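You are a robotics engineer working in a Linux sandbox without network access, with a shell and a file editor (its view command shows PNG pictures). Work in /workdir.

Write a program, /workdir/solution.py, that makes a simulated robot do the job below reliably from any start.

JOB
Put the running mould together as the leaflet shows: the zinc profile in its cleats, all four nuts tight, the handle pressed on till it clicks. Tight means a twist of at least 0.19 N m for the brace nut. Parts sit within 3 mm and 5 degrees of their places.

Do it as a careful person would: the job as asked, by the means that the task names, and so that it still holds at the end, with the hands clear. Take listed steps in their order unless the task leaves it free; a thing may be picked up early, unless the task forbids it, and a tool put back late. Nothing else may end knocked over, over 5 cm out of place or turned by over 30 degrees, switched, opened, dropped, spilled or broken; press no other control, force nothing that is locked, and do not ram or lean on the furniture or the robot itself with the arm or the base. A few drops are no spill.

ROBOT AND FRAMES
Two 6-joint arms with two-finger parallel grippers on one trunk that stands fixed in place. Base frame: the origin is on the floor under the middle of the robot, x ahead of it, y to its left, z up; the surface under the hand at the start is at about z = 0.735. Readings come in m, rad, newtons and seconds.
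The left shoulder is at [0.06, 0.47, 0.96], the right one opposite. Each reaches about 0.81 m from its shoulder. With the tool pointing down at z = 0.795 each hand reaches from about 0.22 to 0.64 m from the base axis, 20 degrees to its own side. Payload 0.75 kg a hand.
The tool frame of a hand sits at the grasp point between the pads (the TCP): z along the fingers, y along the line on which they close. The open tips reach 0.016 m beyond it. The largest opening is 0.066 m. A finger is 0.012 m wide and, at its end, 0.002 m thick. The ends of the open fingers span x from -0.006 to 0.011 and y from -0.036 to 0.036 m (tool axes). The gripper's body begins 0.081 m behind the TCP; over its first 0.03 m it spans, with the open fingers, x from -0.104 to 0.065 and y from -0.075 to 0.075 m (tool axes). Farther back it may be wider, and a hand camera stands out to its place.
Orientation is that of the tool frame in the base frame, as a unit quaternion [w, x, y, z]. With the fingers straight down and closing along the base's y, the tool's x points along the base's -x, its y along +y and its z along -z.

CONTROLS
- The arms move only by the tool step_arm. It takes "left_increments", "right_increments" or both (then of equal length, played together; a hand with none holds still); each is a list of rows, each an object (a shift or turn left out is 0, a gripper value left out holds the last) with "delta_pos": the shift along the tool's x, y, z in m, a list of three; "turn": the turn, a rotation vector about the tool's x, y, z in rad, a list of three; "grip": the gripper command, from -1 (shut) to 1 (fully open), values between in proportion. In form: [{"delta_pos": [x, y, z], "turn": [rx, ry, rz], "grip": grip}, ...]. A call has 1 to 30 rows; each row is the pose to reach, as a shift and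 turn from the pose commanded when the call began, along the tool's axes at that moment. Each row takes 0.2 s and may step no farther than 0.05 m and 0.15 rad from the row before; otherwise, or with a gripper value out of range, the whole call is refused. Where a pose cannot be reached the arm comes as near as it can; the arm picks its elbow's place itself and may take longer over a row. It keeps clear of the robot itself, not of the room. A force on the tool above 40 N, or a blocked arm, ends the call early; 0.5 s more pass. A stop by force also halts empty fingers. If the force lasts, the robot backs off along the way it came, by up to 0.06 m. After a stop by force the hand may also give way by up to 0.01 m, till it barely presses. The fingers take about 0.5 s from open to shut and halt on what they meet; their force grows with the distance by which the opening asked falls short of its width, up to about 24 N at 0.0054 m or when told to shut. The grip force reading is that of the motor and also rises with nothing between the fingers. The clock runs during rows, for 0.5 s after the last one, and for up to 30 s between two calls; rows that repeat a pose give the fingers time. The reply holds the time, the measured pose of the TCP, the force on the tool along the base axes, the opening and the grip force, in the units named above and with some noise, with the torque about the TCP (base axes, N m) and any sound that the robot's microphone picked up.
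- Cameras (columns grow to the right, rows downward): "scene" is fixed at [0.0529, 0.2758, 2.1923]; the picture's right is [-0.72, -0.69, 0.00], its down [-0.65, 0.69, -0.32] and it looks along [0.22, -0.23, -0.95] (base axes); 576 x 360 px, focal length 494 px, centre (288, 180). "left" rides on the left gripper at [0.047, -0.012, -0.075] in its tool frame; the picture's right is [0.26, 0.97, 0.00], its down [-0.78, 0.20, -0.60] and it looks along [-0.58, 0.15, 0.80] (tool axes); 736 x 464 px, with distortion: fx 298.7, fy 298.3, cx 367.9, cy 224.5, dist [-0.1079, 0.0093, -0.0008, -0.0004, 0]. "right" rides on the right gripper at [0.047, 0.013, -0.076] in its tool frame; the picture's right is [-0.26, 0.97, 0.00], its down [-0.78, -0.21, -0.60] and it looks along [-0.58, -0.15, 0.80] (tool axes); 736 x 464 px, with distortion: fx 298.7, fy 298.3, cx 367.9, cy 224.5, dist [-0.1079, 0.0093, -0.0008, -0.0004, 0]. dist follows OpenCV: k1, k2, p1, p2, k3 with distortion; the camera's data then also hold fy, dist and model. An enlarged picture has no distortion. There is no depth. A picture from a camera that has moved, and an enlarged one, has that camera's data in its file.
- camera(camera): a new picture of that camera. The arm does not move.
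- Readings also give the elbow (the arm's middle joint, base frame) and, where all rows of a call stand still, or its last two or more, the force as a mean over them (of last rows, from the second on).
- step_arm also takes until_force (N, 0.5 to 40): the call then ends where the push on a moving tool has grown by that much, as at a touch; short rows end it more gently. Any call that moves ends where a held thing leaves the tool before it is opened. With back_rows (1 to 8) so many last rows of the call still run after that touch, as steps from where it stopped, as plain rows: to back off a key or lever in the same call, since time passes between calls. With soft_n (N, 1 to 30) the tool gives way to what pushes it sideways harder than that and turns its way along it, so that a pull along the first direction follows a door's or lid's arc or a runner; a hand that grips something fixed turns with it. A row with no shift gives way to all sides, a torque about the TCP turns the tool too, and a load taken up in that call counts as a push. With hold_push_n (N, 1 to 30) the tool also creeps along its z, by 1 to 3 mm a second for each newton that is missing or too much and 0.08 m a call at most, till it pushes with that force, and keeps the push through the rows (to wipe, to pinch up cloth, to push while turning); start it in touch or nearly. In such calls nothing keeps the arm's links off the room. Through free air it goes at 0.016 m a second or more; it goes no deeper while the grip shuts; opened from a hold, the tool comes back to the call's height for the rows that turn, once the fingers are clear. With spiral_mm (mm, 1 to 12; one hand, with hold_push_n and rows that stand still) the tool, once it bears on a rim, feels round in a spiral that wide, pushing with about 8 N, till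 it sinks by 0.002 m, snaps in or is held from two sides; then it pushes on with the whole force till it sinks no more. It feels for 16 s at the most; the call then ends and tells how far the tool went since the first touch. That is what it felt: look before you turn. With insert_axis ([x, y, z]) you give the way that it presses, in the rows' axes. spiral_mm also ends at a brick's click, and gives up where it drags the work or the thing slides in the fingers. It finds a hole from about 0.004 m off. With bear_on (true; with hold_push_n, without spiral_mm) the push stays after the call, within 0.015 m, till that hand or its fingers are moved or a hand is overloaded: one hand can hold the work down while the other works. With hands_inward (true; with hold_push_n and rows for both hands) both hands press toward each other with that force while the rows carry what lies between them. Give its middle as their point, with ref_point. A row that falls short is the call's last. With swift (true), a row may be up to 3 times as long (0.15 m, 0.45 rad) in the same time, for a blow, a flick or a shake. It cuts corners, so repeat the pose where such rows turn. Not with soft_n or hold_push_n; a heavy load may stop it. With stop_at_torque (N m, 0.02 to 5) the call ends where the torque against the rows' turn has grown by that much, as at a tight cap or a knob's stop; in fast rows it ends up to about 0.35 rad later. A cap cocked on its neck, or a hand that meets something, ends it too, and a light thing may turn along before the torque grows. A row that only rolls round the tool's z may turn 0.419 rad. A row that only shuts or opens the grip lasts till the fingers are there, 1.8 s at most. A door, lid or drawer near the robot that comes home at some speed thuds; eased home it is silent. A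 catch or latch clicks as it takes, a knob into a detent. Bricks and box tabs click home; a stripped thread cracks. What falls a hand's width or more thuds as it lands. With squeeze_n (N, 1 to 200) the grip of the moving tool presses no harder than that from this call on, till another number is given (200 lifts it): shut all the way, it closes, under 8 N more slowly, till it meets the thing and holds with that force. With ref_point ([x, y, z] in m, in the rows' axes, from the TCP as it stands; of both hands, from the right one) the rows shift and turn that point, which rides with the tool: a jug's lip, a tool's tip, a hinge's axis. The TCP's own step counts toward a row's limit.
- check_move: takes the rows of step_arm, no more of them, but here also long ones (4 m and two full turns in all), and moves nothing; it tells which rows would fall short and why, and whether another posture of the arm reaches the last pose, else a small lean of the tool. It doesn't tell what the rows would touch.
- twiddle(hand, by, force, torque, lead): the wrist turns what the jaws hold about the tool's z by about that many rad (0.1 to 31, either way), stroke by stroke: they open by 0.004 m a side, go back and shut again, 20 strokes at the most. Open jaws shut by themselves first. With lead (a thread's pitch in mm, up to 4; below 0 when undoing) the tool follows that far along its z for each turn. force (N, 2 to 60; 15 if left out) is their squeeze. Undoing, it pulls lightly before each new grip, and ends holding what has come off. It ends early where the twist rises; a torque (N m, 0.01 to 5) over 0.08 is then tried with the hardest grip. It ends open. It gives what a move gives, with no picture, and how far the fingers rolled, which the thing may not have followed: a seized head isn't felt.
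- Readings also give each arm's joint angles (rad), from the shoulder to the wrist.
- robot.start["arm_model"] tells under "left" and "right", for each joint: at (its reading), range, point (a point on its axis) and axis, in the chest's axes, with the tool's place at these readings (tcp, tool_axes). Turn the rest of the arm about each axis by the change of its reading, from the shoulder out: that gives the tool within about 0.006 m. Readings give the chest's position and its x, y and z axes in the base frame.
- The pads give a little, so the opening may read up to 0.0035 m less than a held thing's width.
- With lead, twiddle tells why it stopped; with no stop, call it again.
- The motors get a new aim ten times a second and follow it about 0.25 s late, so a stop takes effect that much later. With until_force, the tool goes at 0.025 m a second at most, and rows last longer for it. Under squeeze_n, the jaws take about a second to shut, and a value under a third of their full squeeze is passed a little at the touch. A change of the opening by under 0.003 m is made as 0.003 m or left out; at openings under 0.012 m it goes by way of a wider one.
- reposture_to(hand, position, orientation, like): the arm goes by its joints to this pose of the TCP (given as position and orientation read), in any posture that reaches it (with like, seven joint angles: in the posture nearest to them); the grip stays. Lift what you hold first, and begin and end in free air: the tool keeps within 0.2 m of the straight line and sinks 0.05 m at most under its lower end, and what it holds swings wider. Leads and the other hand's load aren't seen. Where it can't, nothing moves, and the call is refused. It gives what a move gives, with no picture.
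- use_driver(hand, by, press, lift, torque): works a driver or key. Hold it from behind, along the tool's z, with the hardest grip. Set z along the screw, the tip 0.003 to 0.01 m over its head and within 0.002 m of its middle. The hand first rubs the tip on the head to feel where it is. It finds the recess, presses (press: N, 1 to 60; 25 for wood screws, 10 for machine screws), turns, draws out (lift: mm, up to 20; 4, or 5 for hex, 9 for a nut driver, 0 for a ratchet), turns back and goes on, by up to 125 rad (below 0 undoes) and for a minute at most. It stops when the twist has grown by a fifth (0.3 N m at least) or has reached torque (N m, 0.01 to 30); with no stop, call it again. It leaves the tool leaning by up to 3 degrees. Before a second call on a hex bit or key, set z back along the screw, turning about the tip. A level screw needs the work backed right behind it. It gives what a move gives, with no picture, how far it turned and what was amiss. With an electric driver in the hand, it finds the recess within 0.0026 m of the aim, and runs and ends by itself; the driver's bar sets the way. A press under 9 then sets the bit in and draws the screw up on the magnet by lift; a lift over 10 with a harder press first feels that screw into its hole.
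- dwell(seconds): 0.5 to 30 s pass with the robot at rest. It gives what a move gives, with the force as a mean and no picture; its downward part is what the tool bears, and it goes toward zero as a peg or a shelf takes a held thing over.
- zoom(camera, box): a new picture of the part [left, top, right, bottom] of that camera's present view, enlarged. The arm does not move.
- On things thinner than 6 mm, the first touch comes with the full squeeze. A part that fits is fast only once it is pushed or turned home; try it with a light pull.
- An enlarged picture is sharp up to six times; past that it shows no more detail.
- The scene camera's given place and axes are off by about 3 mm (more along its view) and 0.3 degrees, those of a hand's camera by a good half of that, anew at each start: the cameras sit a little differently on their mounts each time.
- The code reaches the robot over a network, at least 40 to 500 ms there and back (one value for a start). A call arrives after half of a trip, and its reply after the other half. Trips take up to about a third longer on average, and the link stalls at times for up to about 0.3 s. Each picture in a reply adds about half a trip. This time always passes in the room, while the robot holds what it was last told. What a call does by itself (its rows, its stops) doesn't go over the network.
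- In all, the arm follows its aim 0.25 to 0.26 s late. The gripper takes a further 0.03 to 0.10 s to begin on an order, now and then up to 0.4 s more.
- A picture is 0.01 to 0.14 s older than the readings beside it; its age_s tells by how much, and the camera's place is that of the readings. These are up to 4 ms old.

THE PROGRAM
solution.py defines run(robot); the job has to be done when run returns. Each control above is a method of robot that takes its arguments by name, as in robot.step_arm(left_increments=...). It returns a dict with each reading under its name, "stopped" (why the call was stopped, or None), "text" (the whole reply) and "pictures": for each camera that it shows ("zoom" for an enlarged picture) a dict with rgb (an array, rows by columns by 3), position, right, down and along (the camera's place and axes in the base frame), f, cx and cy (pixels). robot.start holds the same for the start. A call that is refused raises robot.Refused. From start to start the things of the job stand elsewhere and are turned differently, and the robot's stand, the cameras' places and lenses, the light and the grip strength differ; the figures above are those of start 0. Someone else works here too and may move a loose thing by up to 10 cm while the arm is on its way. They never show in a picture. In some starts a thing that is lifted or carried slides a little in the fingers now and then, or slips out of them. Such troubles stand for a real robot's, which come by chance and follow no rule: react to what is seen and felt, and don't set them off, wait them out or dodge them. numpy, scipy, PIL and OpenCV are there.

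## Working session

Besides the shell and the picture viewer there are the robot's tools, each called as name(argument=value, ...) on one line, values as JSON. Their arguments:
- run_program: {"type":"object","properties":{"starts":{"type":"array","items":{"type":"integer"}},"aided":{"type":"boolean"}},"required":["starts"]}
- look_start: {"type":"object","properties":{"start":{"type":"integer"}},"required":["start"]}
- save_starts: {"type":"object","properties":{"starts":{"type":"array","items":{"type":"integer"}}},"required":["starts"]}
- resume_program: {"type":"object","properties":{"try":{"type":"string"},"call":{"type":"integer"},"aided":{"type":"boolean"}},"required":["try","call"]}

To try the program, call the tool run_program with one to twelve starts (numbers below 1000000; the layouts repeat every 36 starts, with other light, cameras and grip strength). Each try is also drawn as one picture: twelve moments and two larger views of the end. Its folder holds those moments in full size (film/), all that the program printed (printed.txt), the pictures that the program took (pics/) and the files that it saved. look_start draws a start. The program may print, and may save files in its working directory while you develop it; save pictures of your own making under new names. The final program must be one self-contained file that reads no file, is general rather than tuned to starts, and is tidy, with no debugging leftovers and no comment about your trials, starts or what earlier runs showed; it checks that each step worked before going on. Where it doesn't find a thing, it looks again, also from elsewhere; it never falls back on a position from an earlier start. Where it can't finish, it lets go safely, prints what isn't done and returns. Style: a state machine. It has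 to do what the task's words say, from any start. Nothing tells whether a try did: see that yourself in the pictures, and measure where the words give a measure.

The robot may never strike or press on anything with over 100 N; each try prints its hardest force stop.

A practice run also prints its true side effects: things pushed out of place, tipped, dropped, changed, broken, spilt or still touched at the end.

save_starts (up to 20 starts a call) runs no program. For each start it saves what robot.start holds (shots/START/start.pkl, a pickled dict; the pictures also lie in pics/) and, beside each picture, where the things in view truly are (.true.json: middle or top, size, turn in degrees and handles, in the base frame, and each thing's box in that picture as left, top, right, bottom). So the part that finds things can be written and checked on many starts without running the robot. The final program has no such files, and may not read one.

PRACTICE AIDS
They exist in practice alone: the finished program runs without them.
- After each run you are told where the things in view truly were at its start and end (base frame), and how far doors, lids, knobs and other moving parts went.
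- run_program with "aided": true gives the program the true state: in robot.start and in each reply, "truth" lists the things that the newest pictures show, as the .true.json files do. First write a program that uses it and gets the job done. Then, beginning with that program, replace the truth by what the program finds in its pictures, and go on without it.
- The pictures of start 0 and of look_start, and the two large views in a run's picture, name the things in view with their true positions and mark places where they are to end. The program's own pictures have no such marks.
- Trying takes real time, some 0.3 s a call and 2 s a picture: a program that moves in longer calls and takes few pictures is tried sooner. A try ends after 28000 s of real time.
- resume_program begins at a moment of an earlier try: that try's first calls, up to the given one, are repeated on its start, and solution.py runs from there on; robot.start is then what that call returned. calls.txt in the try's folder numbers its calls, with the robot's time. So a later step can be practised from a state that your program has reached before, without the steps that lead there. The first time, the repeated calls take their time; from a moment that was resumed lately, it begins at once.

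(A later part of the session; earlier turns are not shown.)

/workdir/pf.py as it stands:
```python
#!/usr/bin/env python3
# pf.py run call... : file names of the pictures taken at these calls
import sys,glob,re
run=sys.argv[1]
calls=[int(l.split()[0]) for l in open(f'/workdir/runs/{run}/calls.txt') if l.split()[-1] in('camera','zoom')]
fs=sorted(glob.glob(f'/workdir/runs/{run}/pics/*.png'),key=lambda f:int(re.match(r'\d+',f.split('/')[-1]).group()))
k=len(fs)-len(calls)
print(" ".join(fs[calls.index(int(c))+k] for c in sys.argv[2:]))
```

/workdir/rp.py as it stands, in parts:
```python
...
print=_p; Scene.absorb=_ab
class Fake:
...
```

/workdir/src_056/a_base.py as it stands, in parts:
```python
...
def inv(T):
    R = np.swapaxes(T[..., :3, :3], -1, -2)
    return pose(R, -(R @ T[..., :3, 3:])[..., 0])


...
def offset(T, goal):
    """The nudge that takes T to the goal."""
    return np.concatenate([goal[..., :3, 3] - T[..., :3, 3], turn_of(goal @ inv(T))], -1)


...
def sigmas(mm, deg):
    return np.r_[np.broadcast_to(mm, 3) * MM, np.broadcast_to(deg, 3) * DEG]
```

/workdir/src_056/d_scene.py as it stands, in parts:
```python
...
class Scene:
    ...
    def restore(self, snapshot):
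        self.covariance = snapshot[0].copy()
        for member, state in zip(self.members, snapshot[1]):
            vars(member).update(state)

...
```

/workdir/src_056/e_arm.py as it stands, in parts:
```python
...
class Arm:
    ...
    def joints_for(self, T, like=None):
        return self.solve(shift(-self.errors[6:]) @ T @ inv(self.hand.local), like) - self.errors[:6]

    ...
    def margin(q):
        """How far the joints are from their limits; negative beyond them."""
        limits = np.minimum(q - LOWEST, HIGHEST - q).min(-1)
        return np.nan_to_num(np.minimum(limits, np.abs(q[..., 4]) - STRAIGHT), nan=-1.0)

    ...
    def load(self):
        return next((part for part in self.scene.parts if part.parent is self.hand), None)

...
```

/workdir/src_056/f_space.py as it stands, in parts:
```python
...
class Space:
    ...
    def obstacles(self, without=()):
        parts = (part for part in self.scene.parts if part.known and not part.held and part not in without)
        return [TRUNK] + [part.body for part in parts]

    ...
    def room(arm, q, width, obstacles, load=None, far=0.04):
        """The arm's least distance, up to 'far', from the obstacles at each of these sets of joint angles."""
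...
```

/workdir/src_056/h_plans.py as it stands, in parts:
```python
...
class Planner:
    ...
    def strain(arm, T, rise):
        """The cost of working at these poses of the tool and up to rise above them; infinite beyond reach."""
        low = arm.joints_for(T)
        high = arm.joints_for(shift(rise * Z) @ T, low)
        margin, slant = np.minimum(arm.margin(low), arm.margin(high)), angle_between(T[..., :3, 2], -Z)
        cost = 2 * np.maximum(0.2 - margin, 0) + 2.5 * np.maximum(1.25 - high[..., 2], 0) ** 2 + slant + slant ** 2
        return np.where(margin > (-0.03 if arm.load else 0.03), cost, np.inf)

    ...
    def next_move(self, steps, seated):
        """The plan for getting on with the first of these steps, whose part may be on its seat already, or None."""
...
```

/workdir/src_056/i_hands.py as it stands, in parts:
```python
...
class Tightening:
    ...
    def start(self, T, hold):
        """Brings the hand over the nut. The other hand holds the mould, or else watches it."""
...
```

```bash
cd /workdir && cat lg.sh && tail -40 runs/056_start241/log.txt | cut -c1-220; ls runs/056_start241 | head -40; cat exp/job.py
```

```text
#!/bin/bash
# lg.sh run from to [all]: condensed log between two call numbers
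python3 - "$@" <<'PY'
import sys,re
run,a,b=sys.argv[1],int(sys.argv[2]),int(sys.argv[3]); lvl=int(sys.argv[4]) if len(sys.argv)>4 else 0
n=0; last=''
for l in open(f'/workdir/runs/{run}/log.txt'):
    m=re.match(r'== \w+ call (\d+)|\s+pic (\d+)|\s+\[(\d+)\]|\s+(?:nut|enter|line_up|lower|approach|at)\s+(\d+)',l)
    if m: n=int([g for g in m.groups() if g][0])
    if not a<=n<=b: continue
    if lvl<2 and l.startswith('      pic'): continue
    if lvl<1 and (re.match(r'   (line_up|enter|lower|approach) ',l) or 'NEWPLACE' in l): continue
    if 'STOPPED' in l and 'STOPPED' in last: continue
    last=l
    print(re.sub(r' +',' ',l.rstrip())[:230])
PY
   PLAN ferry pillar by left cost 2.8 from [456.  -85.2 744.3] tilt 0 to [409.3 350.6 744.3] slants 38 38 w 66.0
== pick call 88 t 246 cpu 89
      pic 91 l f298 boar:0.93 slip:0.83 leaf:0.15 zinc:0.23 pill:1.00 hand:0.69 nut:0.97
      pic 93 l f298 boar:0.96 slip:0.83 leaf:0.13 pill:1.00 hand:0.74 nut:0.95
   grip 100 w 21.0 tips [458.2 -88.4 783.5] f [-4.7  7.3  1.4]
   closed pick 100 21.0 66.0
      pic 102 l f298 boar:0.93 slip:0.85 leaf:0.21 pill:0.99 zinc:0.55 hand:0.82
   PLAN ferry pillar by left cost 1.1 from [455.2 -85.7 785. ] tilt 1 to [409.3 350.6 744.3] slants 37 37 w 21.0
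== set_down call 102 t 277 cpu 90
      pic 105 l f298 boar:0.95 pill:0.93 pill:0.98
      pic 108 l f298 boar:0.92 pill:0.93 pill:1.00
      pic 113 l f298 boar:0.96 pill:0.91 pill:0.99
== choose call 113 t 296 cpu 91
   permits left True
   PLAN ferry slipper by left cost 4.5 from [504.4  30.6 744.5] tilt 0 to [426.4  15.5 744.3] slants 53 52 w 34.0
== pick call 114 t 296 cpu 94
      pic 117 l f298 boar:0.84 slip:0.88 leaf:0.20 long:0.84 stoc:0.98 shor:0.92 pill:1.00 nut:0.80 nut:0.09 nut:0.79 nut:0.23
      pic 119 l f298 boar:0.92 slip:0.92 long:0.91 stoc:1.00 shor:0.92 pill:1.00 nut:0.90 nut:0.16 nut:0.57 nut:0.23
   grip 122 w 49.8 tips [437.3  30.4 752.4] f [-3.9  6.4  3.8]
   closed pick 122 49.8 66.0
      pic 124 l f298 boar:0.82 slip:0.65 long:0.93 stoc:0.97 shor:0.89 pill:0.97 nut:0.77 nut:0.21
   at 124 pick:2666
Setback in pick: the slipper sits badly in the fingers
== recover call 124 t 316 cpu 95
== choose call 125 t 320 cpu 95
There is no way to get on with the stock in the slipper's groove
== give_up call 125 t 320 cpu 95
   [127] STOPPED step_arm: stopped in row 12 (left hand): the force on the tool changed by as much as was asked; the commanded pose now lies on the row's line, as far along as the tool got
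Not done: the stock in the slipper's groove
Not done: the zinc profile in its cleats
Not done: a pillar on the far stud
Not done: a pillar on the near stud
Not done: the long brace on its studs
Not done: the short brace on its studs
Not done: a tight nut on the far stud
Not done: a tight nut on the near stud
Not done: a tight nut on the middle stud
Not done: a tight nut on the end stud
Not done: the handle pressed on its peg
END call 131 t 338 cpu 95 mem 302
calls.txt
cp0_choose.pkl
cp102_set_down.pkl
cp113_choose.pkl
cp124_recover.pkl
cp125_choose.pkl
cp88_choose.pkl
film
film.png
frames.pkl
log.txt
o0001.jpg
o0006.jpg
o0008.jpg
o0010.jpg
o0012.jpg
o0014.jpg
o0016.jpg
o0018.jpg
o0020.jpg
o0023.jpg
o0025.jpg
o0027.jpg
o0029.jpg
o0031.jpg
o0033.jpg
o0035.jpg
o0037.jpg
o0040.jpg
o0043.jpg
o0047.jpg
o0050.jpg
o0053.jpg
o0056.jpg
o0059.jpg
o0062.jpg
o0065.jpg
o0068.jpg
o0071.jpg
o0074.jpg

def wrap_state(name):
    f = getattr(Job, name)
    def g(self):
        robot = self.rig.robot
        if self.__dict__.get('resume'): return self.__dict__.pop('resume')
        print('== %s call %d t %.0f cpu %.0f' % (name, robot.n, robot.t, time.process_time()))
        if name in ('choose', 'fit', 'check', 'tighten', 'press', 'search', 'set_down', 'recover', 'inspect') and 'choose' not in vars(self): checkpoint(self, name)
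        try: r = f(self)
        except (ValueError, IndexError):
            print('CRASH (caught)', traceback.format_exc()[-900:]); raise
        except Failed:
            print('   at', robot.n, ' < '.join('%s:%d' % (x.name, x.lineno) for x in traceback.extract_tb(sys.exc_info()[2])[:0:-1])); raise
        p = self.plan
        if name in ('choose', 'pick') and p and r.__name__ in ('pick', 'slide', 'fit', 'set_down'):
            print('   PLAN %s %s by %s cost %.1f from' % (p.purpose, p.part.name, p.arm.side, p.cost), p.part.place / MM, 'tilt %.0f' % (angle_between(p.part.world[:3, 2], Z) / DEG), 'to', p.goal[:3, 3] / MM,
                  'slants %.0f %.0f' % tuple(angle_between((T @ p.grasp)[:3, 2], -Z) / DEG for T in (p.part.world, p.goal)), 'w %.1f' % (p.arm.width / MM))
        if name == 'choose' and p and r.__name__ == 'stand_up': print('   PLAN raise', p.part.name, p.arm.side, '%.1f' % p.cost, p.goal / MM, 'slant %.0f' % (angle_between((p.part.world @ p.grasp)[:3, 2], -Z) / DEG), carry(inv(p.grasp), p.goal) / MM)
        if name == 'stand_up':
            self.rig.photograph(self.rig.overhead); print('   TRUE', [(t['centre'], t['yaw'], t['tilt']) for t in robot.truth if p.part.name in t['name']])
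        if name == 'stand_up': print('   hangs', p.part.centre / MM, 'tilt %.0f' % (angle_between(p.part.world[:3, 2], Z) / DEG), 'w %.1f' % (p.arm.width / MM))
        if name in ('survey', 'search'):
            for part in self.scene.parts: print('   ', part.name, part.known and part.centre / MM, 'tilt %.0f' % (angle_between(part.world[:3, 2], Z) / DEG))
        return r
    g.__name__ = name; setattr(Job, name, g)
for name in 'survey search choose pick stand_up set_down slide fit check tighten press tick inspect recover give_up'.split(): wrap_state(name)
def wrap(cls, name, after):
    f = getattr(cls, name)
    def g(self, *a, **k):
        r = f(self, *a, **k); after(self, r, sys._getframe(1).f_code.co_name); return r
    setattr(cls, name, g)
wrap(Fitting, 'watch', lambda s, r, by: print('   %-8s' % by, s.arm.rig.robot.n, s.misses().ravel() / MM, 'turn', offset(s.home, s.part.world)[3:] / DEG, 'q3 %.2f' % s.arm.q[2], 'f', s.arm.force))
wrap(Fitting, 'rest', lambda s, r, by: print('   rest', r is not None, s.misses().ravel() / MM, 'turn', offset(s.home, s.part.world)[3:] / DEG))
wrap(Fitting, 'shows_seated', lambda s, r, by: r or print('   NOTSEATED', s.arm.rig.robot.n))
wrap(Tightening, 'observe', lambda s, r, by: print('   nut', s.arm.rig.robot.n, s.fitting.misses().ravel() / MM, 'slipper', s.hands.slipper.place / MM, '%.1f' % (heading(s.hands.slipper.world) / DEG)))
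wrap(Tightening, 'snug', lambda s, r, by: print('   snug', s.is_tight(), 'turned %.1f firm %.2f' % (s.fitting.turned, s.firm_for), 'w %.1f' % (s.arm.width / MM), ' '.join('%.0f' % (100 * t) for t in s.twists[-32:])))
wrap(Planner, 'upright', lambda s, r, by: print('   upright', r[0].side, r[2] and 'hold w%.0f slant %.0f cost %.1f' % (r[2].width / MM, angle_between(r[2].grasp[:3, 2], -Z) / DEG, r[2].cost)))
wrap(Hands, 'close_on', lambda s, r, by: print('   closed', by, s.rig.robot.n, ' '.join('%.1f' % (a.width / MM) for a in s.rig.arms)))
wrap(Arm, 'grip', lambda s, r, by: by in ('close_on', 'stand_up') and print('   grip', s.rig.robot.n, 'w %.1f' % (s.width / MM), 'tips', carry(s.tool, TIPS) / MM, 'f', s.force))
wrap(Eyes, 'has_colour', lambda s, r, by: r or print('   NOCOLOUR', s.rig.robot.n))
wrap(Hands, 'press', lambda s, r, by: print('   pressed, clicks', s.rig.clicks))
wrap(Arm, 'settle', lambda s, r, by: r > 1.5 * MM and print('   [%d] UNSETTLED' % s.rig.robot.n, by, s.side, '%.1f' % (r / MM), 'f', s.force, 'lag', (s.q - s.aim - SAG) * 1000))
wrap(Arm, 'permits', lambda s, r, by: print('   permits', s.side, r))
_send = Arm.send
def send(self, aims, width=None, **o):
    r = _send(self, aims, width, **o)
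    if 'hold_push_n' in o:
        h = self.scene.named('handle')
        print('   push', self.rig.robot.n, o['hold_push_n'], 'f', self.force, 'tips', (carry(self.tool, TIPS) - carry(h.world, (0, 0, .041))) / MM, 'tilt', turn_of(self.tool @ inv(DOWN))[:2] / DEG, 'w %.1f' % (self.width / MM), 'lag', (self.q - self.aim) * 1000)
        if LOUD: print(r['text'][:330]); self.rig.enlarge(self.rig.other(self), carry(h.world, (0, 0, .03)), .04)
    return r
Arm.send = send
LOUD = False
def from_drop(job):
    name = job.__dict__.pop('extra')[2]
    job.steps = [s for s in job.steps if s.part == name]
    def choose():
        part = job.scene.named(name)
        if not part.known: return job.search
        if part.held:
            job.plan = job.planner.put_away(part, job.steps); print('put away', bool(job.plan))
            return job.plan and job.set_down
        if part.world[2, 2] > .9: return print('UPRIGHT', part.centre / MM, 'tilt %.0f' % (angle_between(part.world[:3, 2], Z) / DEG))
        job.plan = p = job.planner.raising(part)
        if not p: return print('NO PLAN')
        print('   PLAN raise tilt %.0f' % (angle_between(part.world[:3, 2], Z) / DEG), p.arm.side, '%.1f' % p.cost, carry(part.world, p.goal) / MM, 'slant %.0f' % (angle_between((p.part.world @ p.grasp)[:3, 2], -Z) / DEG), carry(inv(p.grasp), p.goal) / MM)
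        return job.stand_up
    job.choose = choose
    return job.search
MOST_CALLS = 2800
RESUME = '054_start192/cp1176_choose 054_start192/cp805_choose'
def run(robot):
    robot = Tap(robot)
    try:
        if RESUME and robot.start['time'] > 1:
            jobs = [(restore(robot, '/workdir/runs/%s.pkl' % r), r) for r in RESUME.split()]
            job, r = min(jobs, key=lambda j: sum(norm(a.reading[:3, 3] - robot.start[a.side + '_position']) for a in j[0].rig.arms)); del jobs
            n, state = os.path.basename(r)[2:].split('_', 1); print('RESUME', r)
            robot.n = int(n); job.resume = getattr(job, state, None) or from_drop(job); job.run()
        else: Job(robot).run()
    except Exception:
        print('CRASH', traceback.format_exc()[-700:] if 'too many' not in traceback.format_exc() else 'cap')
    import resource; print('END call %d t %.0f cpu %.0f mem %d' % (robot.n, robot.t, time.process_time(), resource.getrusage(0).ru_maxrss / 1000))
```

```bash
cd /workdir && cat src/e_arm.py
```

```text
# ---------------------------------------------------------------- the arms

LINKS = np.array([(0, 0, 0), (0, 0, 0), (0.06, 0, 0.3), (0, 0, 0.3), (0, 0, 0), (0, 0, 0)])
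WRIST_TO_TOOL = 0.1997
LOWEST = np.array([-0.9, -1.6, 0.5, -2.4, -1.7, -2.85])
HIGHEST = np.array([1.9, 1.21, 2.9, 2.4, 2.1, 2.85])
STRAIGHT = 0.25  # the wrist does no work while it is bent by less than this
HOME = np.array([0.0, -0.25, 1.8, 0.0, 1.55, 0.0])
SAG = np.array([0.5, 26, 5, 0, 1, 0]) * 1e-3  # a joint rests within its FRICTION of this far from its aim
FRICTION = np.array([2.5, 21.5, 4, 1, 1, 2]) * 1e-3
LEARN = 0.4
TOUCH, OVERLOAD = 2.5, 18  # N, upward on the tool
DOWN = spin(Y, np.pi)
OPEN = 0.066
LIGHT, UNLIMITED = 7, 200  # N of squeeze: so little that a part turns between the pads, and no limit


class Arm:
    """An arm: its kinematics with the errors learnt so far, and moves that allow for its joints' friction."""

    def __init__(self, rig, scene, side):
        self.rig, self.scene, self.side = rig, scene, side
        start, sign = rig.robot.start, 1 if side == 'right' else -1
        self.sign = sign
        self.shoulder = np.array(start['chest position']) + (0.06, -0.47 * sign, 0)
        self.axes = np.array([sign * Z, Y, Y, sign * Z, Y, sign * Z])
        self.errors, self.span = np.zeros(9), scene.enrol(self, 9)
        self.hand = Node(scene, self, pose(), sigmas(0.5, 0.12))
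        self.q = None
        self.read(start)
        self.lens_place = carry(inv(self.reading), start['pictures'][side]['position'])
        self.camera = Node(scene, self.hand, pose(), np.zeros(6))
        self.forget()
        self.view = Picture(start['pictures'][side], self)
        self.aim, self.synced = self.q.copy(), False
        self.sag = SAG
        self.load_width, self.squeeze = 0, UNLIMITED
        scene.arms.append(self)

    def forget(self):
        """Takes the errors of the joints, of the shoulder's place and of the camera's mount to be unknown."""
        self.correct(-self.errors)
        self.scene.fade(self.span, 0, np.r_[np.array([0.6, 0.5, 0.6, 2, 2.2, 3]) * DEG, np.full(3, 3.5 * MM)])
        self.camera.attach(self.hand, shift(self.lens_place), sigmas(1.8, 0.3))

    def frames(self, q):
        """The frames of the six joints and of the tool, without the errors."""
        frames = [shift(self.shoulder)]
        for k in range(6):
            frames.append(frames[-1] @ shift(LINKS[k]) @ spin(self.axes[k], q[..., k]))
        return frames[1:] + [frames[-1] @ shift(WRIST_TO_TOOL * Z)]

    def solve(self, T, like=None):
        """Joint angles for a pose of the tool, without the errors; NaN beyond reach.

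        The wrist bends the same way as in the joint angles 'like', or else the way that suits best.
        """
        wrist = T[..., :3, 3] - T[..., :3, 2] * WRIST_TO_TOOL - self.shoulder
        upper, fore, kink = norm(LINKS[2]), norm(LINKS[3]), np.arctan2(LINKS[2, 0], LINKS[2, 2])
        cosine = (norm(wrist) ** 2 - upper ** 2 - fore ** 2) / (2 * upper * fore)
        bend = np.arccos(np.clip(cosine, -1, 1))
        swing = np.arctan2(wrist[..., 1], wrist[..., 0])
        pitch = (np.arctan2(norm(wrist[..., :2]), wrist[..., 2]) - kink
                 - np.arctan2(fore * np.sin(bend), upper + fore * np.cos(bend)))
        rest = inv(spin(Z, swing) @ spin(Y, pitch + bend + kink)) @ T
        sign = self.sign
        q = np.stack([sign * swing, pitch, bend + kink, sign * np.arctan2(rest[..., 1, 2], rest[..., 0, 2]),
                      np.arccos(np.clip(rest[..., 2, 2], -1, 1)),
                      sign * np.arctan2(rest[..., 2, 1], -rest[..., 2, 0])], -1)
        q = np.where(np.abs(cosine)[..., None] > 1, np.nan, q)
        flipped = q * (1, 1, 1, 1, -1, 1) - np.pi * np.sign(q) * (0, 0, 0, 1, 0, 1)
        flip = self.margin(q) < np.minimum(self.margin(flipped), 0.3) if like is None else like[..., 4] < 0
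        return np.where(np.asarray(flip)[..., None], flipped, q)

    def tool_at(self, q):
        return shift(self.errors[6:]) @ self.frames(q + self.errors[:6])[-1] @ self.hand.local

    def joints_for(self, T, like=None):
        return self.solve(shift(-self.errors[6:]) @ T @ inv(self.hand.local), like) - self.errors[:6]

    @staticmethod
    def margin(q):
        """How far the joints are from their limits; negative beyond them."""
        limits = np.minimum(q - LOWEST, HIGHEST - q).min(-1)
        return np.nan_to_num(np.minimum(limits, np.abs(q[..., 4]) - STRAIGHT), nan=-1.0)

    def read(self, reply):
        w, x, y, z = reply[self.side + '_orientation']
        self.reading = pose(Rotation.from_quat([x, y, z, w]).as_matrix(), reply[self.side + '_position'])
        self.width = reply[self.side + '_width']
        self.force, self.moment = np.array(reply[self.side + '_wrist_force']), np.array(reply[self.side + '_moment'])
        rough = np.delete(reply[self.side + '_joint angles'], 2)
        q = self.solve(self.reading, rough)
        q = q if np.all(np.abs(q - rough) < 0.05) else rough
        if self.q is not None:
            kept = np.exp(-np.sum(np.maximum(np.abs(q - self.q) - 0.002, 0)) / 1.2)
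            self.scene.fade(self.hand.span, kept, sigmas(0.5, 0.12))
            self.hand.local = nudged(pose(), kept * offset(pose(), self.hand.local))
        self.q = q
        self.remainder = inv(self.frames(q)[-1]) @ self.reading
        self.correct(np.zeros(9))

    def correct(self, x):
        self.errors = self.errors + x
        self.joints = shift(self.errors[6:]) @ np.array(self.frames(self.q + self.errors[:6]))
        self.world = self.joints[-1] @ self.remainder

    def twists(self, about):
        axes = np.einsum('kij,kj->ki', self.joints[:6, :3, :3], self.axes)
        matrix = np.zeros((6, len(self.scene.covariance)))
        matrix[:, self.span] = np.c_[np.c_[np.cross(axes, about - self.joints[:6, :3, 3]), axes].T, np.eye(6)[:, :3]]
        return matrix

    @property
    def tool(self):
        return self.hand.world

    @property
    def load(self):
        return next((part for part in self.scene.parts if part.parent is self.hand), None)

    def bodies(self):
        tool = self.tool
        fingers = [(FINGERS[side], tool @ shift(side * self.width / 2 * Y)) for side in (-1, 1)]
        return fingers + [(PALM, tool), ([FOREARM], self.joints[2])]

    def rows(self, aims):
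        steps = inv(self.frames(self.aim)[-1]) @ self.frames(aims)[-1]
        return [{'delta_pos': step[:3, 3].tolist(), 'turn': turn_of(step).tolist()} for step in steps]

    def permits(self, aims):
        """Whether the robot, which keeps clear of its own body, would get to the last of these joint angles."""
        text = self.rig.call('check_move', **{self.side + '_increments': self.rows(aims)})['text']
        return ' %d (' % len(aims) not in text or 'body' not in text

    def send(self, aims, width=None, **options):
        """Commands these joint angles, a row for each."""
        for first in range(0, len(aims), 30):
            chunk = np.array(aims[first:first + 30])
            rows = self.rows(chunk)
            if width is not None:
                for row in rows:
                    row['grip'] = float(np.clip(2 * width / OPEN - 1, -1, 1))
            reply = self.rig.call('step_arm', **{self.side + '_increments': rows}, **options)
            self.aim = chunk[-1]
            if reply['stopped']:
                self.lose_aim()
            part = self.load
            if part and self.width < 0.4 * self.load_width:
                part.lose()
                raise Failed('the %s slipped out of the fingers' % part.name)
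            if reply['stopped']:
                break
        return reply

    def lose_aim(self):
        self.aim, self.synced = self.q - SAG, False

    def sync(self):
        """Commands the aim outright, as increments drift and a stop loses it. The hand has to be in free air."""
        if not self.synced:
            self.aim = np.clip(self.q - SAG - FRICTION, LOWEST - 0.1, HIGHEST + 0.05)
        T = self.frames(self.aim)[-1]
        self.rig.call('reposture_to', hand=self.side, position=T[:3, 3].tolist(),
                      orientation=np.roll(Rotation.from_matrix(T[:3, :3]).as_quat(), 1).tolist(),
                      like=np.insert(self.aim, 2, 0).tolist())
        self.synced = True

    def paced(self, aims, pace):
        """The same way from the present aim, in rows of at most pace metres."""
        rows, last = [], self.aim
        for aim in aims:
            trace = self.frames(last + np.linspace(0, 1, 9)[:, None] * (aim - last))[-1]
            steps = offset(trace[:-1], trace[1:])
            count = int(np.ceil(8 * max(norm(steps[:, :3]).max() / pace, norm(steps[:, 3:]).max() / 0.13, 1e-3)))
            rows += [last + (aim - last) * (k + 1) / count for k in range(count)]
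            last = aim
        return rows

    def follow(self, path, pace=0.04, width=None, **options):
        """Goes through these joint angles, each commanded beyond by what its friction will hold back."""
        aims, last, resting = [], self.q, self.q
        lag = np.clip(self.q - self.aim, self.sag - FRICTION, self.sag + FRICTION)
        for q in path:
            moving = np.abs(q - resting) > 8e-4
            before, lag = lag, np.where(moving, self.sag - np.sign(q - resting) * FRICTION, lag)
            aims += [last - lag, q - lag] if np.abs(lag - before).max() > 0.01 else [q - lag]
            last, resting = q, np.where(moving, q, resting)
        aims = self.paced(aims, pace)
        return self.send(aims + aims[-1:], width, **options)

    def glide(self, goal, pace=0.01, width=None, **options):
        """Takes the tool along a straight line to the goal."""
        whole = offset(self.tool, goal)
        count = int(np.ceil(norm(whole[:3]) / pace + 1e-6))
        path = self.joints_for(nudged(self.tool, np.outer(np.arange(1, count + 1) / count, whole)), self.q)
        if self.margin(path[-1]) < -0.15 or np.isnan(path).any():
            raise Failed('out of the %s hand\'s reach' % self.side)
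        return self.follow(path, 2 * pace, width, **options)

    def rise(self, height):
        """Takes the tool straight up, as far towards this height as it reaches."""
        goals = shift(np.outer(np.linspace(height, 0, 12), Z)) @ self.tool
        self.glide(goals[np.argmax(self.margin(self.joints_for(goals, self.q)) > min(self.margin(self.q), 0) - 0.05)])

    def edge(self, goal, point, free=True):
        """One small step that brings a point of the tool's frame to where the goal puts it, by the surest joints.

        In free air, and wherever it bears on nothing, the joints' sag is learnt from how far they went.
        """
        here = carry(self.tool, point)
        weights = 1 / sigmas((0.25, 0.25, 0.6), (0.5, 0.5, 0.2))
        wanted = np.r_[carry(goal, point) - here, offset(self.tool, goal)[3:]] * weights
        slopes = self.twists(here)[:, self.span][:, :6] * weights[:, None]
        choices = []
        for shoulder, elbow in itertools.product((0, 1), (0, 1)):
            used = slopes * (1, shoulder, elbow, 1, 1, 1)
            change = np.linalg.solve(used.T @ used + np.eye(6) / 0.025 ** 2, used.T @ wanted)
            reverses = change[1] * (self.q - self.aim - self.sag)[1] > 0
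            cost = np.sum((used @ change - wanted) ** 2) + 0.5 * shoulder + 2.5 * elbow + 5 * reverses
            choices.append((cost, change))
        change = min(choices, key=lambda choice: choice[0])[1]
        way = np.sign(change) * (np.abs(change) > np.array([0.6, 0.5, 1, 1, 1, 1.5]) * 1e-3)
        aim = np.where(way, self.q + change - self.sag + way * FRICTION, self.aim)
        if not self.send(self.paced([aim], 0.015))['stopped'] and (free or self.force[2] < TOUCH):
            lag = self.q - self.aim
            sag = self.sag + LEARN * np.abs(way) * np.clip(lag - self.sag + way * FRICTION, -0.01, 0.01)
            self.sag = np.clip(sag, SAG - 0.02, SAG + 0.02)

    def settle(self, goal, point, within, tries=8):
        """Edges until a point of the tool's frame is where the goal puts it. Gives the miss; height counts less."""
        for attempt in range(tries + 1):
            miss = norm((carry(goal, point) - carry(self.tool, point)) * (1, 1, 0.4))
            twist = norm(offset(self.tool, goal)[3:] * (1, 1, 2.5))
            if attempt == tries or self.force[2] > OVERLOAD or (miss < within and twist < 1 * DEG):
                return miss
            self.edge(goal, point)

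    def grip(self, width, squeeze=UNLIMITED):
        options = {} if squeeze == self.squeeze else {'squeeze_n': squeeze}
        self.squeeze = squeeze
        self.send([self.aim] * 3, width, **options)


class Overhead:
    """The fixed camera above the table."""

    def __init__(self, rig, scene):
        self.side, self.scene, self.reading = 'scene', scene, pose()
        self.lens_place = np.array(rig.robot.start['pictures']['scene']['position'])
        self.camera = Node(scene, None, shift(self.lens_place), sigmas((3, 3, 6), 0.3))


class Rig:
    """The robot with both arms; every reply updates their readings."""

    def __init__(self, robot, scene):
        self.robot, self.clicks = robot, 0
        self.left, self.right = self.arms = [Arm(self, scene, side) for side in ('left', 'right')]
        self.overhead = Overhead(self, scene)

    def call(self, control, **arguments):
        reply = getattr(self.robot, control)(**arguments)
        self.clicks += any(sound in reply['text'].partition('heard')[2] for sound in ('click', 'snap'))
        for arm in self.arms:
            if arm.side + '_position' in reply:
                arm.read(reply)
        return reply

    def other(self, arm):
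        return self.left if arm is self.right else self.right

    def photograph(self, arm):
        return Picture(self.call('camera', camera=arm.side)['pictures'][arm.side], arm)

    def enlarge(self, arm, point, radius):
        """An enlarged picture of what lies within the radius of the point."""
        view = arm.view
        half = view.size * np.clip(radius * view.focal[1] / norm(point - arm.camera.place) / view.size[1], 0.085, 0.49)
        middle = np.clip(view.project(point), half, view.size - half)
        area = np.r_[middle - half, middle + half].astype(int).tolist()
        return Picture(self.call('zoom', camera=arm.side, box=area)['pictures']['zoom'], arm)
```

```bash
cd /workdir && ./lg.sh 056_start220 560 730 2 | tail -90 | cut -c1-200
```

```text
 pic 560 r f298 boar:0.92 slip:0.84 stoc:0.89 shor:0.75 pill:1.00 nut:0.89 leaf:1.00
 pic 561 r f298 boar:0.93 slip:0.79 stoc:0.91 shor:0.73 pill:1.00 leaf:0.99
 pic 562 r f1627 boar:0.77 slip:0.90 shor:0.90 pill:1.00
 pic 563 l f298 boar:1.00 slip:0.83 stoc:0.75 long:1.00 shor:0.81 zinc:0.87 leaf:0.83
 pic 564 l f1025 slip:0.74 shor:0.69 pill:0.98
 rest True [-0. -0. 6.3] turn [-0. -0. -0.]
== choose call 564 t 696 cpu 154
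== tighten call 564 t 696 cpu 155
 upright left hold w26 slant 15 cost 5.3
 pic 570 r f298 boar:0.99 slip:0.97 stoc:0.74 long:0.97 shor:1.00 zinc:1.00 hand:0.86 nut:0.88 nut:0.92
 pic 572 r f298 boar:0.98 slip:0.99 stoc:0.82 long:0.95 zinc:1.00 hand:0.88 nut:0.93 nut:0.84
 grip 575 w 25.7 tips [342.1 -84. 791.7] f [-1.5 -0.8 6.6]
 closed start 575 40.2 25.7
 pic 576 r f535
 pic 577 l f298 boar:0.97 slip:0.89 stoc:0.89 shor:0.89 long:0.99 zinc:0.86 pill:0.92 nut:0.82 leaf:1.00 nut:0.96
 nut 577 [-0.1 -0.4 6.3] slipper [344.5 82.9 744.7] 0.3
 pic 591 r f536
 pic 592 l f298 boar:0.99 slip:0.92 stoc:0.99 shor:0.94 long:1.00 zinc:1.00 pill:0.89 nut:0.73 leaf:1.00 nut:0.85
 nut 592 [ 0. -0.1 5.5] slipper [344.3 82.9 744.7] 0.3
 [598] UNSETTLED stroke left 2.2 f [10. -9.7 -0.3] lag [-2.1 18.5 7.7 -2.4 -3.2 0.1]
 pic 605 r f536
 pic 606 l f298 boar:0.99 slip:0.93 stoc:0.88 shor:0.92 long:1.00 zinc:0.95 pill:0.97 nut:0.76 leaf:1.00 nut:0.87
 nut 606 [ 0. -0.2 4.7] slipper [346.4 83.5 744.7] 0.1
 pic 616 r f539
 pic 617 l f298 boar:0.99 slip:0.92 stoc:0.97 shor:0.94 long:1.00 zinc:1.00 pill:0.91 nut:0.84 leaf:1.00 nut:0.93
 nut 617 [0.1 0.1 3.9] slipper [346.6 82.9 744.7] -0.1
 pic 625 r f537
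 pic 626 l f298 boar:0.99 slip:0.93 stoc:0.98 shor:0.95 long:1.00 zinc:0.99 pill:0.89 nut:0.84 leaf:1.00 nut:1.00
 nut 626 [-0. 0.2 3. ] slipper [346.9 82.7 744.8] -0.1
 [632] UNSETTLED stroke left 2.6 f [ 11.5 -10.4 -1.3] lag [ -6.3 29.1 -16.2 0.2 13.1 -1.4]
 pic 639 r f539
 pic 640 l f298 boar:0.99 slip:0.94 stoc:0.93 shor:0.93 long:1.00 zinc:0.99 pill:1.00 nut:0.85 leaf:1.00 nut:0.86
 nut 640 [-0.2 0.4 2.2] slipper [345.5 82.5 744.8] 0.1
 pic 651 r f537
 pic 652 l f298 boar:1.00 slip:0.94 stoc:0.99 shor:0.91 long:1.00 zinc:1.00 pill:0.94 nut:0.80 leaf:1.00 nut:1.00
 nut 652 [0. 0.4 1.4] slipper [345.5 82.6 744.8] 0.4
 snug False turned 36.3 firm 0.00 w 24.3 7 7 12 8 4
 pic 666 r f539
 pic 667 l f298 boar:0.99 slip:0.92 stoc:0.97 shor:0.96 long:1.00 zinc:1.00 pill:0.96 nut:0.85 leaf:1.00 nut:0.96
 nut 667 [0. 0.3 0.5] slipper [344.5 83. 744.8] 0.9
 snug False turned 39.1 firm 0.56 w 18.6 7 7 12 8 4 5 4 0 4 4 1 6 12 20 28 28 24 12 -4 31 26 26 -13
 pic 695 r f537
 pic 696 l f298 boar:0.99 slip:0.85 stoc:0.94 shor:0.94 long:1.00 zinc:0.95 pill:0.94 nut:0.85 leaf:1.00 nut:0.88
 nut 696 [0.2 0.8 0.4] slipper [345.1 86.7 744.9] 1.1
 [702] UNSETTLED stroke left 20.3 f [ -1.8 -19.6 11.5] lag [ 52.3 -35.4 -12. 40. -16.4 -21.7]
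 at 703 stroke:2524 < tighten:2720
Setback in tighten: the fingers did not get hold of the nut
== recover call 703 t 885 cpu 162
== choose call 707 t 892 cpu 162
== check call 707 t 892 cpu 162
 pic 708 r f298 boar:0.97 slip:0.57 stoc:0.23 long:0.51 zinc:0.46 hand:0.90 nut:0.98 nut:0.93
 pic 709 r f298 boar:0.98 slip:0.52 stoc:0.23 long:0.46 zinc:0.23 hand:0.89 nut:0.98 nut:0.95
 pic 710 r f745 boar:1.00
 pic 711 l f298 boar:0.98 slip:0.23 leaf:1.00
 pic 712 l f855 slip:0.15
 NOTSEATED 712
 pic 715 l f298 boar:0.84 slip:0.14 leaf:0.94
 pic 716 l f1353 boar:1.00 slip:0.20
 pic 718 l f298 boar:0.98 slip:0.22 leaf:0.99 hand:0.77 nut:0.83
 pic 719 l f1328 boar:0.93 slip:0.16
 NOTSEATED 719
 pic 721 l f298 boar:1.00 slip:0.16 leaf:1.00 nut:0.96
 pic 722 l f1337 boar:1.00 slip:0.11
 pic 724 l f298 boar:0.98 slip:0.15 leaf:0.23
 pic 725 l f1337 slip:0.07
 NOTSEATED 725
 rest False [-0. -0. 8.3] turn [ 0. -0. 0.]
 at 725 check:2708
Setback in check: the nut is not on its seat
== recover call 725 t 920 cpu 168
== choose call 727 t 924 cpu 168
== search call 727 t 924 cpu 168
 pic 729 l f298 boar:0.93 slip:0.23 leaf:1.00 hand:0.71 nut:0.89
```

```bash
cd /workdir && cat rp.py; cat > /tmp/t241.py <<'E'
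from rp import *
job = restore(Fake(pickle.load(open('shots/0/start.pkl','rb'))), 'runs/056_start241/cp124_recover.pkl')
import pickle
j0 = restore(Fake(pickle.load(open('shots/0/start.pkl','rb'))), 'runs/056_start241/cp113_choose.pkl')
plan = j0.planner.next_move(j0.steps, False)
print(plan.cost, plan.goal[:3,3], plan.grasp)
p = job.planner; s = p.slipper; arm = job.rig.left
print(inv(s.local))
print(offset(plan.grasp, inv(s.local)) / sigmas(1,1))
for G in (plan.grasp, inv(s.local)):
    T = (plan.goal @ G)[None]
    print(arm.joints_for(T), arm.margin(arm.joints_for(T)), p.strain(arm, T, 0.025), p.space.room(arm, arm.joints_for(T), .06, p.space.obstacles([s]), far=.012))
E
OMP_NUM_THREADS=1 PYTHONPATH=. python /tmp/t241.py
```

```text
import glob,pickle,sys,time,json
for f in sorted(glob.glob('/workdir/src/*.py')): exec(compile(open(f).read(),f,'exec'))
_p=print; _ab=Scene.absorb
exec(open('/workdir/exp/dbg.py').read())
print=_p; Scene.absorb=_ab
class Fake:
    def __init__(s,start): s.start=start
def grid(ims,cols,out,sc=1):
    H=max(i.shape[0] for i in ims);W=max(i.shape[1] for i in ims)
    ims=[cv2.copyMakeBorder(i,0,H-i.shape[0],0,W-i.shape[1],0) for i in ims]
    while len(ims)%cols: ims.append(np.zeros_like(ims[0]))
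    M=np.vstack([np.hstack(ims[k:k+cols]) for k in range(0,len(ims),cols)])
    if sc!=1: M=cv2.resize(M,None,fx=sc,fy=sc,interpolation=cv2.INTER_AREA)
    cv2.imwrite(out,M)
def replay(run):
    """yields (scene, rig, space, eyes, call name, picture) for every picture of a logged run; board found on the first"""
    L=pickle.load(open(f'/workdir/runs/{run}/log.pkl','rb'))
    scene,rig,space,eyes=make(Fake(L[0][2]))
    scene.things={}
    for name,kw,o in L:
        for t in o.get('truth') or []: scene.things[tuple(t['centre'])]=t
    for name,(x,y,z,yaw) in START_PLACES.items():
        part=next(p for p in scene.parts if p.name==name)
        part.attach(eyes.board,shift(np.array([x,y,z])*MM)@spin(Z,yaw*DEG),sigmas((2,2,.05),(.03,1 if name=='zinc' else .03,1.5))); part.known=True
    for name,kw,o in L[1:]:
        for arm in rig.arms:
            if arm.side+'_position' in o: arm.read(o)
        if name in('camera','zoom'):
            arm=rig.left if kw['camera']=='left' else rig.right
            pic=Picture(o['pictures']['zoom' if name=='zoom' else arm.side],arm)
            if not eyes.board.known: eyes.find_board(pic)
            yield scene,rig,space,eyes,name,pic
RUNS=[f'012_start{k}' for k in (3,5,16,28,32,35)]
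def dataset(run,DATA=[]):
    """scene with the board at (0,0,.744), pinned pictures, true small things"""
    if not DATA: DATA.append(pickle.load(open('/workdir/data.pkl','rb')))
    D,things,P=DATA[0][run]
    scene,rig,space,eyes=make(Fake(pickle.load(open('/workdir/shots/0/start.pkl','rb'))))
    B=shift((0,0,BOARD_TOP)); eyes.board.attach(None,B,sigmas(.01,.001)); eyes.board.known=True
    for p in scene.parts[1:]:
        if p.name in P: p.attach(eyes.board,P[p.name],sigmas(.01,.001)); p.known=True
    pics=[]
    for d in D:
        pic=Picture.__new__(Picture); pic.__dict__.update({k:d[k] for k in('rgb','size','focal','centre','lens')})
        pic.arm=rig.left if d['side']=='left' else rig.right; pic.anchor=eyes.board; pic.mount=d['fixed']; pic.blurred={}; pic.to_known=None; pic.name=d['name']
        pic.blockers=[b for T,F in zip(d['tools'],d['fore']) for b in [(FINGERS[s],B@T@shift(s*.033*Y)) for s in(-1,1)]+[(PALM,B@T),([FOREARM],B@F)]]
        pics.append(pic)
    small=[dict(t,at=t['rel']+B[:3,3]) for t in things if t['name'] in('pillar','brace nut','red handle','leaflet')]
    return scene,rig,space,eyes,pics,small
def thaw(run, calls):
    """yields (n, job, picture) with the scene as it was before that picture was absorbed"""
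    import subprocess
    job=Job(Fake(pickle.load(open('/workdir/shots/%d/start.pkl'%(int(run.split('start')[1])%36),'rb')))); sc=job.scene
    f=open(f'/workdir/runs/{run}/frames.pkl','rb')
    while True:
        try: d=pickle.load(f)
        except EOFError: return
        if d['n'] not in calls: continue
        for m,s in zip(sc.members,d['nodes']):
            if isinstance(m,Node):
                m.parent=None if s[0] is None else sc.members[s[0]]; m.local=s[1]
                if s[2] is not None: m.known=s[2]
            else: m.errors,m.q,m.remainder,m.width,m.shoulder,m.lens_place=s; m.correct(np.zeros(9))
        sc.covariance=d['cov'].astype(float)
        p=Picture.__new__(Picture); p.__dict__.update(d['pic']); p.arm=getattr(job.rig,d['side'].replace('scene','overhead')); p.anchor=p.arm.camera; p.blurred={}; p.to_known=None; p.blockers=None
        p.rgb=cv2.imread(subprocess.check_output(['/workdir/pf.py',run,str(d['n'])]).decode().strip())[:,:,::-1]
        yield d['n'],job,p
def zoom_at(run, n, job, wide):
    """the enlarged picture of call n, taken from the same place as the wide one"""
    import subprocess
    f=subprocess.check_output(['/workdir/pf.py',run,str(n)]).decode().strip(); d=json.load(open(f[:-3]+'json'))
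    d['rgb']=cv2.imread(f)[:,:,::-1]; arm=wide.arm
    arm.reading=arm.frames(arm.q)[-1]@arm.remainder
    return Picture(d,arm)Traceback (most recent call last):
  File "/tmp/t241.py", line 1, in <module>
    from rp import *
  File "/workdir/rp.py", line 2, in <module>
    for f in sorted(glob.glob('/workdir/src/*.py')): exec(compile(open(f).read(),f,'exec'))
                                                     ~~~~^^^^^^^^^^^^^^^^^^^^^^^^^^^^^^^^^^
  File "/workdir/src/a_base.py", line 11, in <module>
    import cv2
ModuleNotFoundError: No module named 'cv2'
```

```bash
cd /workdir && cat mont.py | head -30; python pf.py 056_start220 667 696 708 711; sed -n '685,712p' runs/056_start220/calls.txt; OMP_NUM_THREADS=1 PYTHONPATH=.:$PYTHONPATH python /tmp/t241.py
```

```text
import sys,cv2,numpy as np
# mont.py out cols scale rot files...
out=sys.argv[1]; cols=int(sys.argv[2]); sc=float(sys.argv[3]); rot=int(sys.argv[4]); fs=sys.argv[5:]
im=[]
for f in fs:
    i=cv2.imread(f)
    if rot: i=i[::-1,::-1].copy()
    i=(255*(i/255.)**0.75).astype(np.uint8)
    if sc!=1: i=cv2.resize(i,None,fx=sc,fy=sc,interpolation=cv2.INTER_AREA)
    cv2.putText(i,f.split('/')[-1][:-4],(3,14),0,0.5,(0,255,255),1); im.append(i)
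H=max(i.shape[0] for i in im);W=max(i.shape[1] for i in im)
im=[cv2.copyMakeBorder(i,0,H-i.shape[0],0,W-i.shape[1],0) for i in im]
while len(im)%cols: im.append(np.zeros_like(im[0]))
cv2.imwrite(out,np.vstack([np.hstack(im[k:k+cols]) for k in range(0,len(im),cols)]))
/workdir/runs/056_start220/pics/717_left.png /workdir/runs/056_start220/pics/747_left.png /workdir/runs/056_start220/pics/759_right.png /workdir/runs/056_start220/pics/762_left.png
685 864.9 s step_arm
686 866.1 s step_arm
687 867.3 s step_arm
688 868.6 s step_arm
689 869.8 s step_arm
690 871.0 s step_arm
691 872.2 s step_arm
692 873.5 s step_arm
693 874.9 s step_arm
694 877.3 s step_arm
695 877.4 s zoom
696 877.6 s camera
697 879.1 s step_arm
698 879.9 s step_arm
699 880.7 s step_arm
700 881.8 s step_arm
701 882.6 s step_arm
702 883.4 s step_arm
703 884.9 s step_arm
704 886.3 s step_arm
705 888.7 s step_arm
706 889.9 s step_arm
707 892.3 s step_arm
708 892.5 s camera
709 893.1 s camera
710 893.6 s zoom
711 893.8 s camera
712 894.2 s zoom
4.48776297721686 [0.4 0.  0.7] [[-0.6  0.   0.8 -0.1]
 [ 0.   1.   0.   0. ]
 [-0.8  0.  -0.6  0. ]
 [ 0.   0.   0.   1. ]]
[[-0.6 -0.   0.8 -0.1]
 [-0.   1.   0.   0. ]
 [-0.8  0.  -0.6  0. ]
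 [ 0.   0.   0.   1. ]]
[  2.2   0.1 -11.    0.1   2.6   0.4]
[[ 1.3  0.9  1.5 -1.2  1.   2.2]] [0.3] [1.8] [0.]
[[ 1.3  0.9  1.5 -1.2  1.   2.1]] [0.3] [1.6] [-0.]
```

```bash
cd /workdir && python mont.py /tmp/m.png 2 1 0 $(python pf.py 056_start220 667 696 708 711); sed -i '1a np.set_printoptions(precision=4)' /tmp/t241.py; OMP_NUM_THREADS=1 PYTHONPATH=.:$PYTHONPATH python /tmp/t241.py; cat src/f_space.py
```

```text
4.48776297721686 [0.4264 0.0155 0.7443] [[-0.6088  0.      0.7934 -0.0784]
 [ 0.      1.      0.      0.    ]
 [-0.7934  0.     -0.6088  0.0216]
 [ 0.      0.      0.      1.    ]]
[[-0.6444 -0.0077  0.7647 -0.0762]
 [-0.003   1.      0.0076  0.0001]
 [-0.7647  0.0026 -0.6444  0.0105]
 [ 0.      0.      0.      1.    ]]
[  2.1827   0.1012 -11.048    0.1405   2.6208   0.4457]
[[ 1.2779  0.8649  1.5249 -1.2078  0.9812  2.1804]] [0.3451] [1.7537] [0.0041]
[[ 1.2628  0.8829  1.5024 -1.1598  0.9536  2.1413]] [0.3271] [1.6263] [-0.0074]

# ---------------------------------------------------------------- free space and paths

def skin(solids, spacing):
    """Points on the pieces' surfaces, about spacing mm apart."""
    points = []
    for a, b, c in np.concatenate([solid.triangles for solid in solids]):
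        steps = np.linspace(0, 1, int(max(norm(b - a), norm(c - a)) / (spacing * MM) * 1.5) + 2)
        u, v = (w.reshape(-1, 1) for w in np.meshgrid(steps, steps))
        points.append((a + u * (b - a) + v * (c - a))[(u + v)[:, 0] < 1.001])
    points = np.concatenate([solid.corners for solid in solids] + points)
    return points[np.unique(np.round(points / (spacing * MM)), axis=0, return_index=True)[1]]


FINGER_SKIN = {side: np.concatenate([skin(FINGERS[side][:1], 5), skin(FINGERS[side][1:], 10)]) for side in (-1, 1)}
PALM_SKIN = np.concatenate([skin(PALM[:2] + [CAMERA_CASE], 11), skin(PALM[2:], 30)])
FOREARM_SKIN = skin([FOREARM], 35)


def gaps(points, bodies, standing=True, far=0.04):
    """Least distance, up to 'far', of each set of points from the bodies. Standing bodies reach down to the floor."""
    flat = points.reshape(-1, 3)
    gap = np.full(len(flat), far)

    def beyond(subset, corners):
        low, high = corners.min(0) - standing * Z, corners.max(0)
        distance = np.maximum(low - flat[subset], flat[subset] - high).max(1)
        return subset[distance < gap[subset]], distance[distance < gap[subset]]

    for solids, T in bodies:
        pieces = [carry(T, solid.corners) for solid in solids]
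        top = max(corners[:, 2].max() for corners in pieces)
        near = beyond(np.flatnonzero(flat[:, 2] < top + far), np.concatenate(pieces))[0]
        for solid, corners in zip(solids, pieces):
            subset, distance = beyond(near, corners)
            if len(subset):
                planes = solid.planes @ inv(T)
                planes = planes[(planes[:, 2] > -0.3) | (not standing)]
                distance = np.maximum(distance, (flat[subset] @ planes[:, :3].T + planes[:, 3]).max(1))
                gap[subset] = np.minimum(gap[subset], distance)
    return gap.reshape(points.shape[:-1]).min(-1)


def hand_room(T, width, obstacles, far=0.04):
    """The hand's least distance from the obstacles at each of these poses of the tool."""
    fingers = np.concatenate([FINGER_SKIN[side] + side * width / 2 * Y for side in (-1, 1)])
    return np.minimum(gaps(carry(T, fingers), obstacles, far=far),
                      gaps(carry(T, PALM_SKIN), obstacles, far=far) - 5 * MM)


class Space:
    """Tells where a hand has room, and takes it there."""

    def __init__(self, rig, scene):
        self.rig, self.scene = rig, scene

    def obstacles(self, without=()):
        parts = (part for part in self.scene.parts if part.known and not part.held and part not in without)
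        return [TRUNK] + [part.body for part in parts]

    @staticmethod
    def room(arm, q, width, obstacles, load=None, far=0.04):
        """The arm's least distance, up to 'far', from the obstacles at each of these sets of joint angles."""
        result = []
        for first in range(0, len(q), 200):
            some = q[first:first + 200]
            tool = arm.tool_at(some)
            rooms = [hand_room(tool, width, obstacles, far),
                     gaps(carry(arm.frames(some)[2], FOREARM_SKIN), obstacles, far=far) - 5 * MM]
            result.append(np.min(rooms if load is None else rooms + [gaps(carry(tool, load), obstacles, far=far)], 0))
        return np.concatenate(result) if result else np.zeros(0)

    def apart(self, arm, q, other_q=None):
        """The arm's least distance from the other arm at each of these sets of joint angles."""
        other = self.rig.other(arm)
        other_q = other.q if other_q is None else other_q
        tool = other.tool_at(other_q)
        bodies = [(FINGERS[side], tool @ shift(side * OPEN / 2 * Y)) for side in (-1, 1)]
        bodies += [(PALM + [CAMERA_CASE], tool), ([FOREARM], other.frames(other_q)[2])]
        bodies += [(other.load.solids, tool @ other.load.local)] if other.load else []
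        points = np.concatenate([PALM_SKIN] + [FINGER_SKIN[side][::4] + side * OPEN / 2 * Y for side in (-1, 1)])
        points = np.concatenate([carry(arm.tool_at(q), points), carry(arm.frames(q)[2], FOREARM_SKIN)], 1)
        return gaps(points, bodies, standing=False)

    @staticmethod
    def raised(arm, q, rise):
        """Joint angles that lift the tool by rise, and draw it towards the shoulder as far as the reach demands."""
        T = shift(rise * Z) @ arm.tool_at(q)
        inward = unit((arm.shoulder - T[:3, 3] + T[:3, 2] * WRIST_TO_TOOL) * (1, 1, 0))
        q = arm.joints_for(shift(np.outer(np.arange(0, 0.2, 0.002), inward)) @ T, q)
        q = q[np.argmax(np.nan_to_num(q[:, 2]) >= LOWEST[2])]
        return np.clip(q, LOWEST - 0.05, HIGHEST + 0.05)

    @staticmethod
    def bridged(stops):
        """The same stops, with two more wherever the wrist passes through straight, so that it does so alone."""
        result = stops[:1]
        for a, b in zip(stops, stops[1:]):
            if a[4] * b[4] < 0:
                middle = a + (b - a) * a[4] / (a[4] - b[4])
                result += [middle + np.sign(end[4]) * STRAIGHT * np.eye(6)[4] for end in (a, b)]
            result.append(b)
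        return np.array(result)

    def ways(self, arm, goal):
        """Stops on the way to these joint angles, and their handicap: none, then ever higher ones, then detours."""
        ends, random = (arm.q, goal), self.scene.random
        yield [], 0
        for height in (0.88, 0.93, 0.98, 1.03, 1.08):
            yield [self.raised(arm, q, max(height - arm.tool_at(q)[2, 3], 0)) for q in ends], 0
        for _ in range(80):
            first, last = (self.raised(arm, q, random.uniform(0, 0.2)) for q in ends)
            middle = np.average([first, last, HOME], 0, random.uniform(size=3)) + random.normal(0, 0.25, 6)
            if arm.margin(middle) > 0:
                yield [first, middle, last], 6 * MM

    def route(self, arm, goal):
        """The plainest way to these joint angles that is well clear of everything."""
        ends = arm.tool_at(np.array([arm.q, goal]))
        load = carry(arm.load.local, skin(arm.load.solids, 10)) if arm.load else None
        obstacles, best = self.obstacles(), (-np.inf, None)
        for stops, handicap in self.ways(arm, goal):
            if best[0] >= -handicap:
                break
            if np.isnan(stops).any():
                continue
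            stops = self.bridged([arm.q] + stops + [goal])
            way = np.concatenate([np.linspace(a, b, int(np.abs(b - a).max() / 0.04) + 2)
                                  for a, b in zip(stops, stops[1:])])
            room = np.minimum(self.room(arm, way, arm.width, obstacles, load), self.apart(arm, way))
            strayed = norm(arm.tool_at(way)[:, None, :2, 3] - ends[:, :2, 3])
            wanted = np.minimum(room[[0, -1]] + 0.3 * strayed - 2 * MM, 0.022).min(1)
            best = max(best, ((room - wanted).min(), list(stops[1:])), key=lambda choice: choice[0])
        if best[0] < -0.014 or self.apart(arm, goal[None])[0] < 5 * MM:
            raise Failed('no free way for the %s hand' % arm.side)
        return best[1]

    def travel(self, arm, goal, width=None):
        """Takes the hand through free air to these joint angles."""
        for _ in range(3):
            if not arm.synced:
                arm.sync()
            arm.sag = SAG
            reply = arm.follow(self.route(arm, goal), *((0.025, None) if arm.load else (0.04, width)))
            if not reply['stopped'] and np.abs(arm.q - goal).max() < 0.06:
                return
            arm.synced = False
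        raise Failed('the %s hand did not get to its place' % arm.side)

    def park(self, but=None):
        """Takes the hands out of the way, the one that is nearer to its rest first."""
        for arm in sorted(self.rig.arms, key=lambda arm: norm(arm.tool[:3, 3] - arm.tool_at(HOME)[:3, 3])):
            if arm is not but and np.abs(arm.q - HOME).max() > 0.1:
                self.travel(arm, HOME)
```

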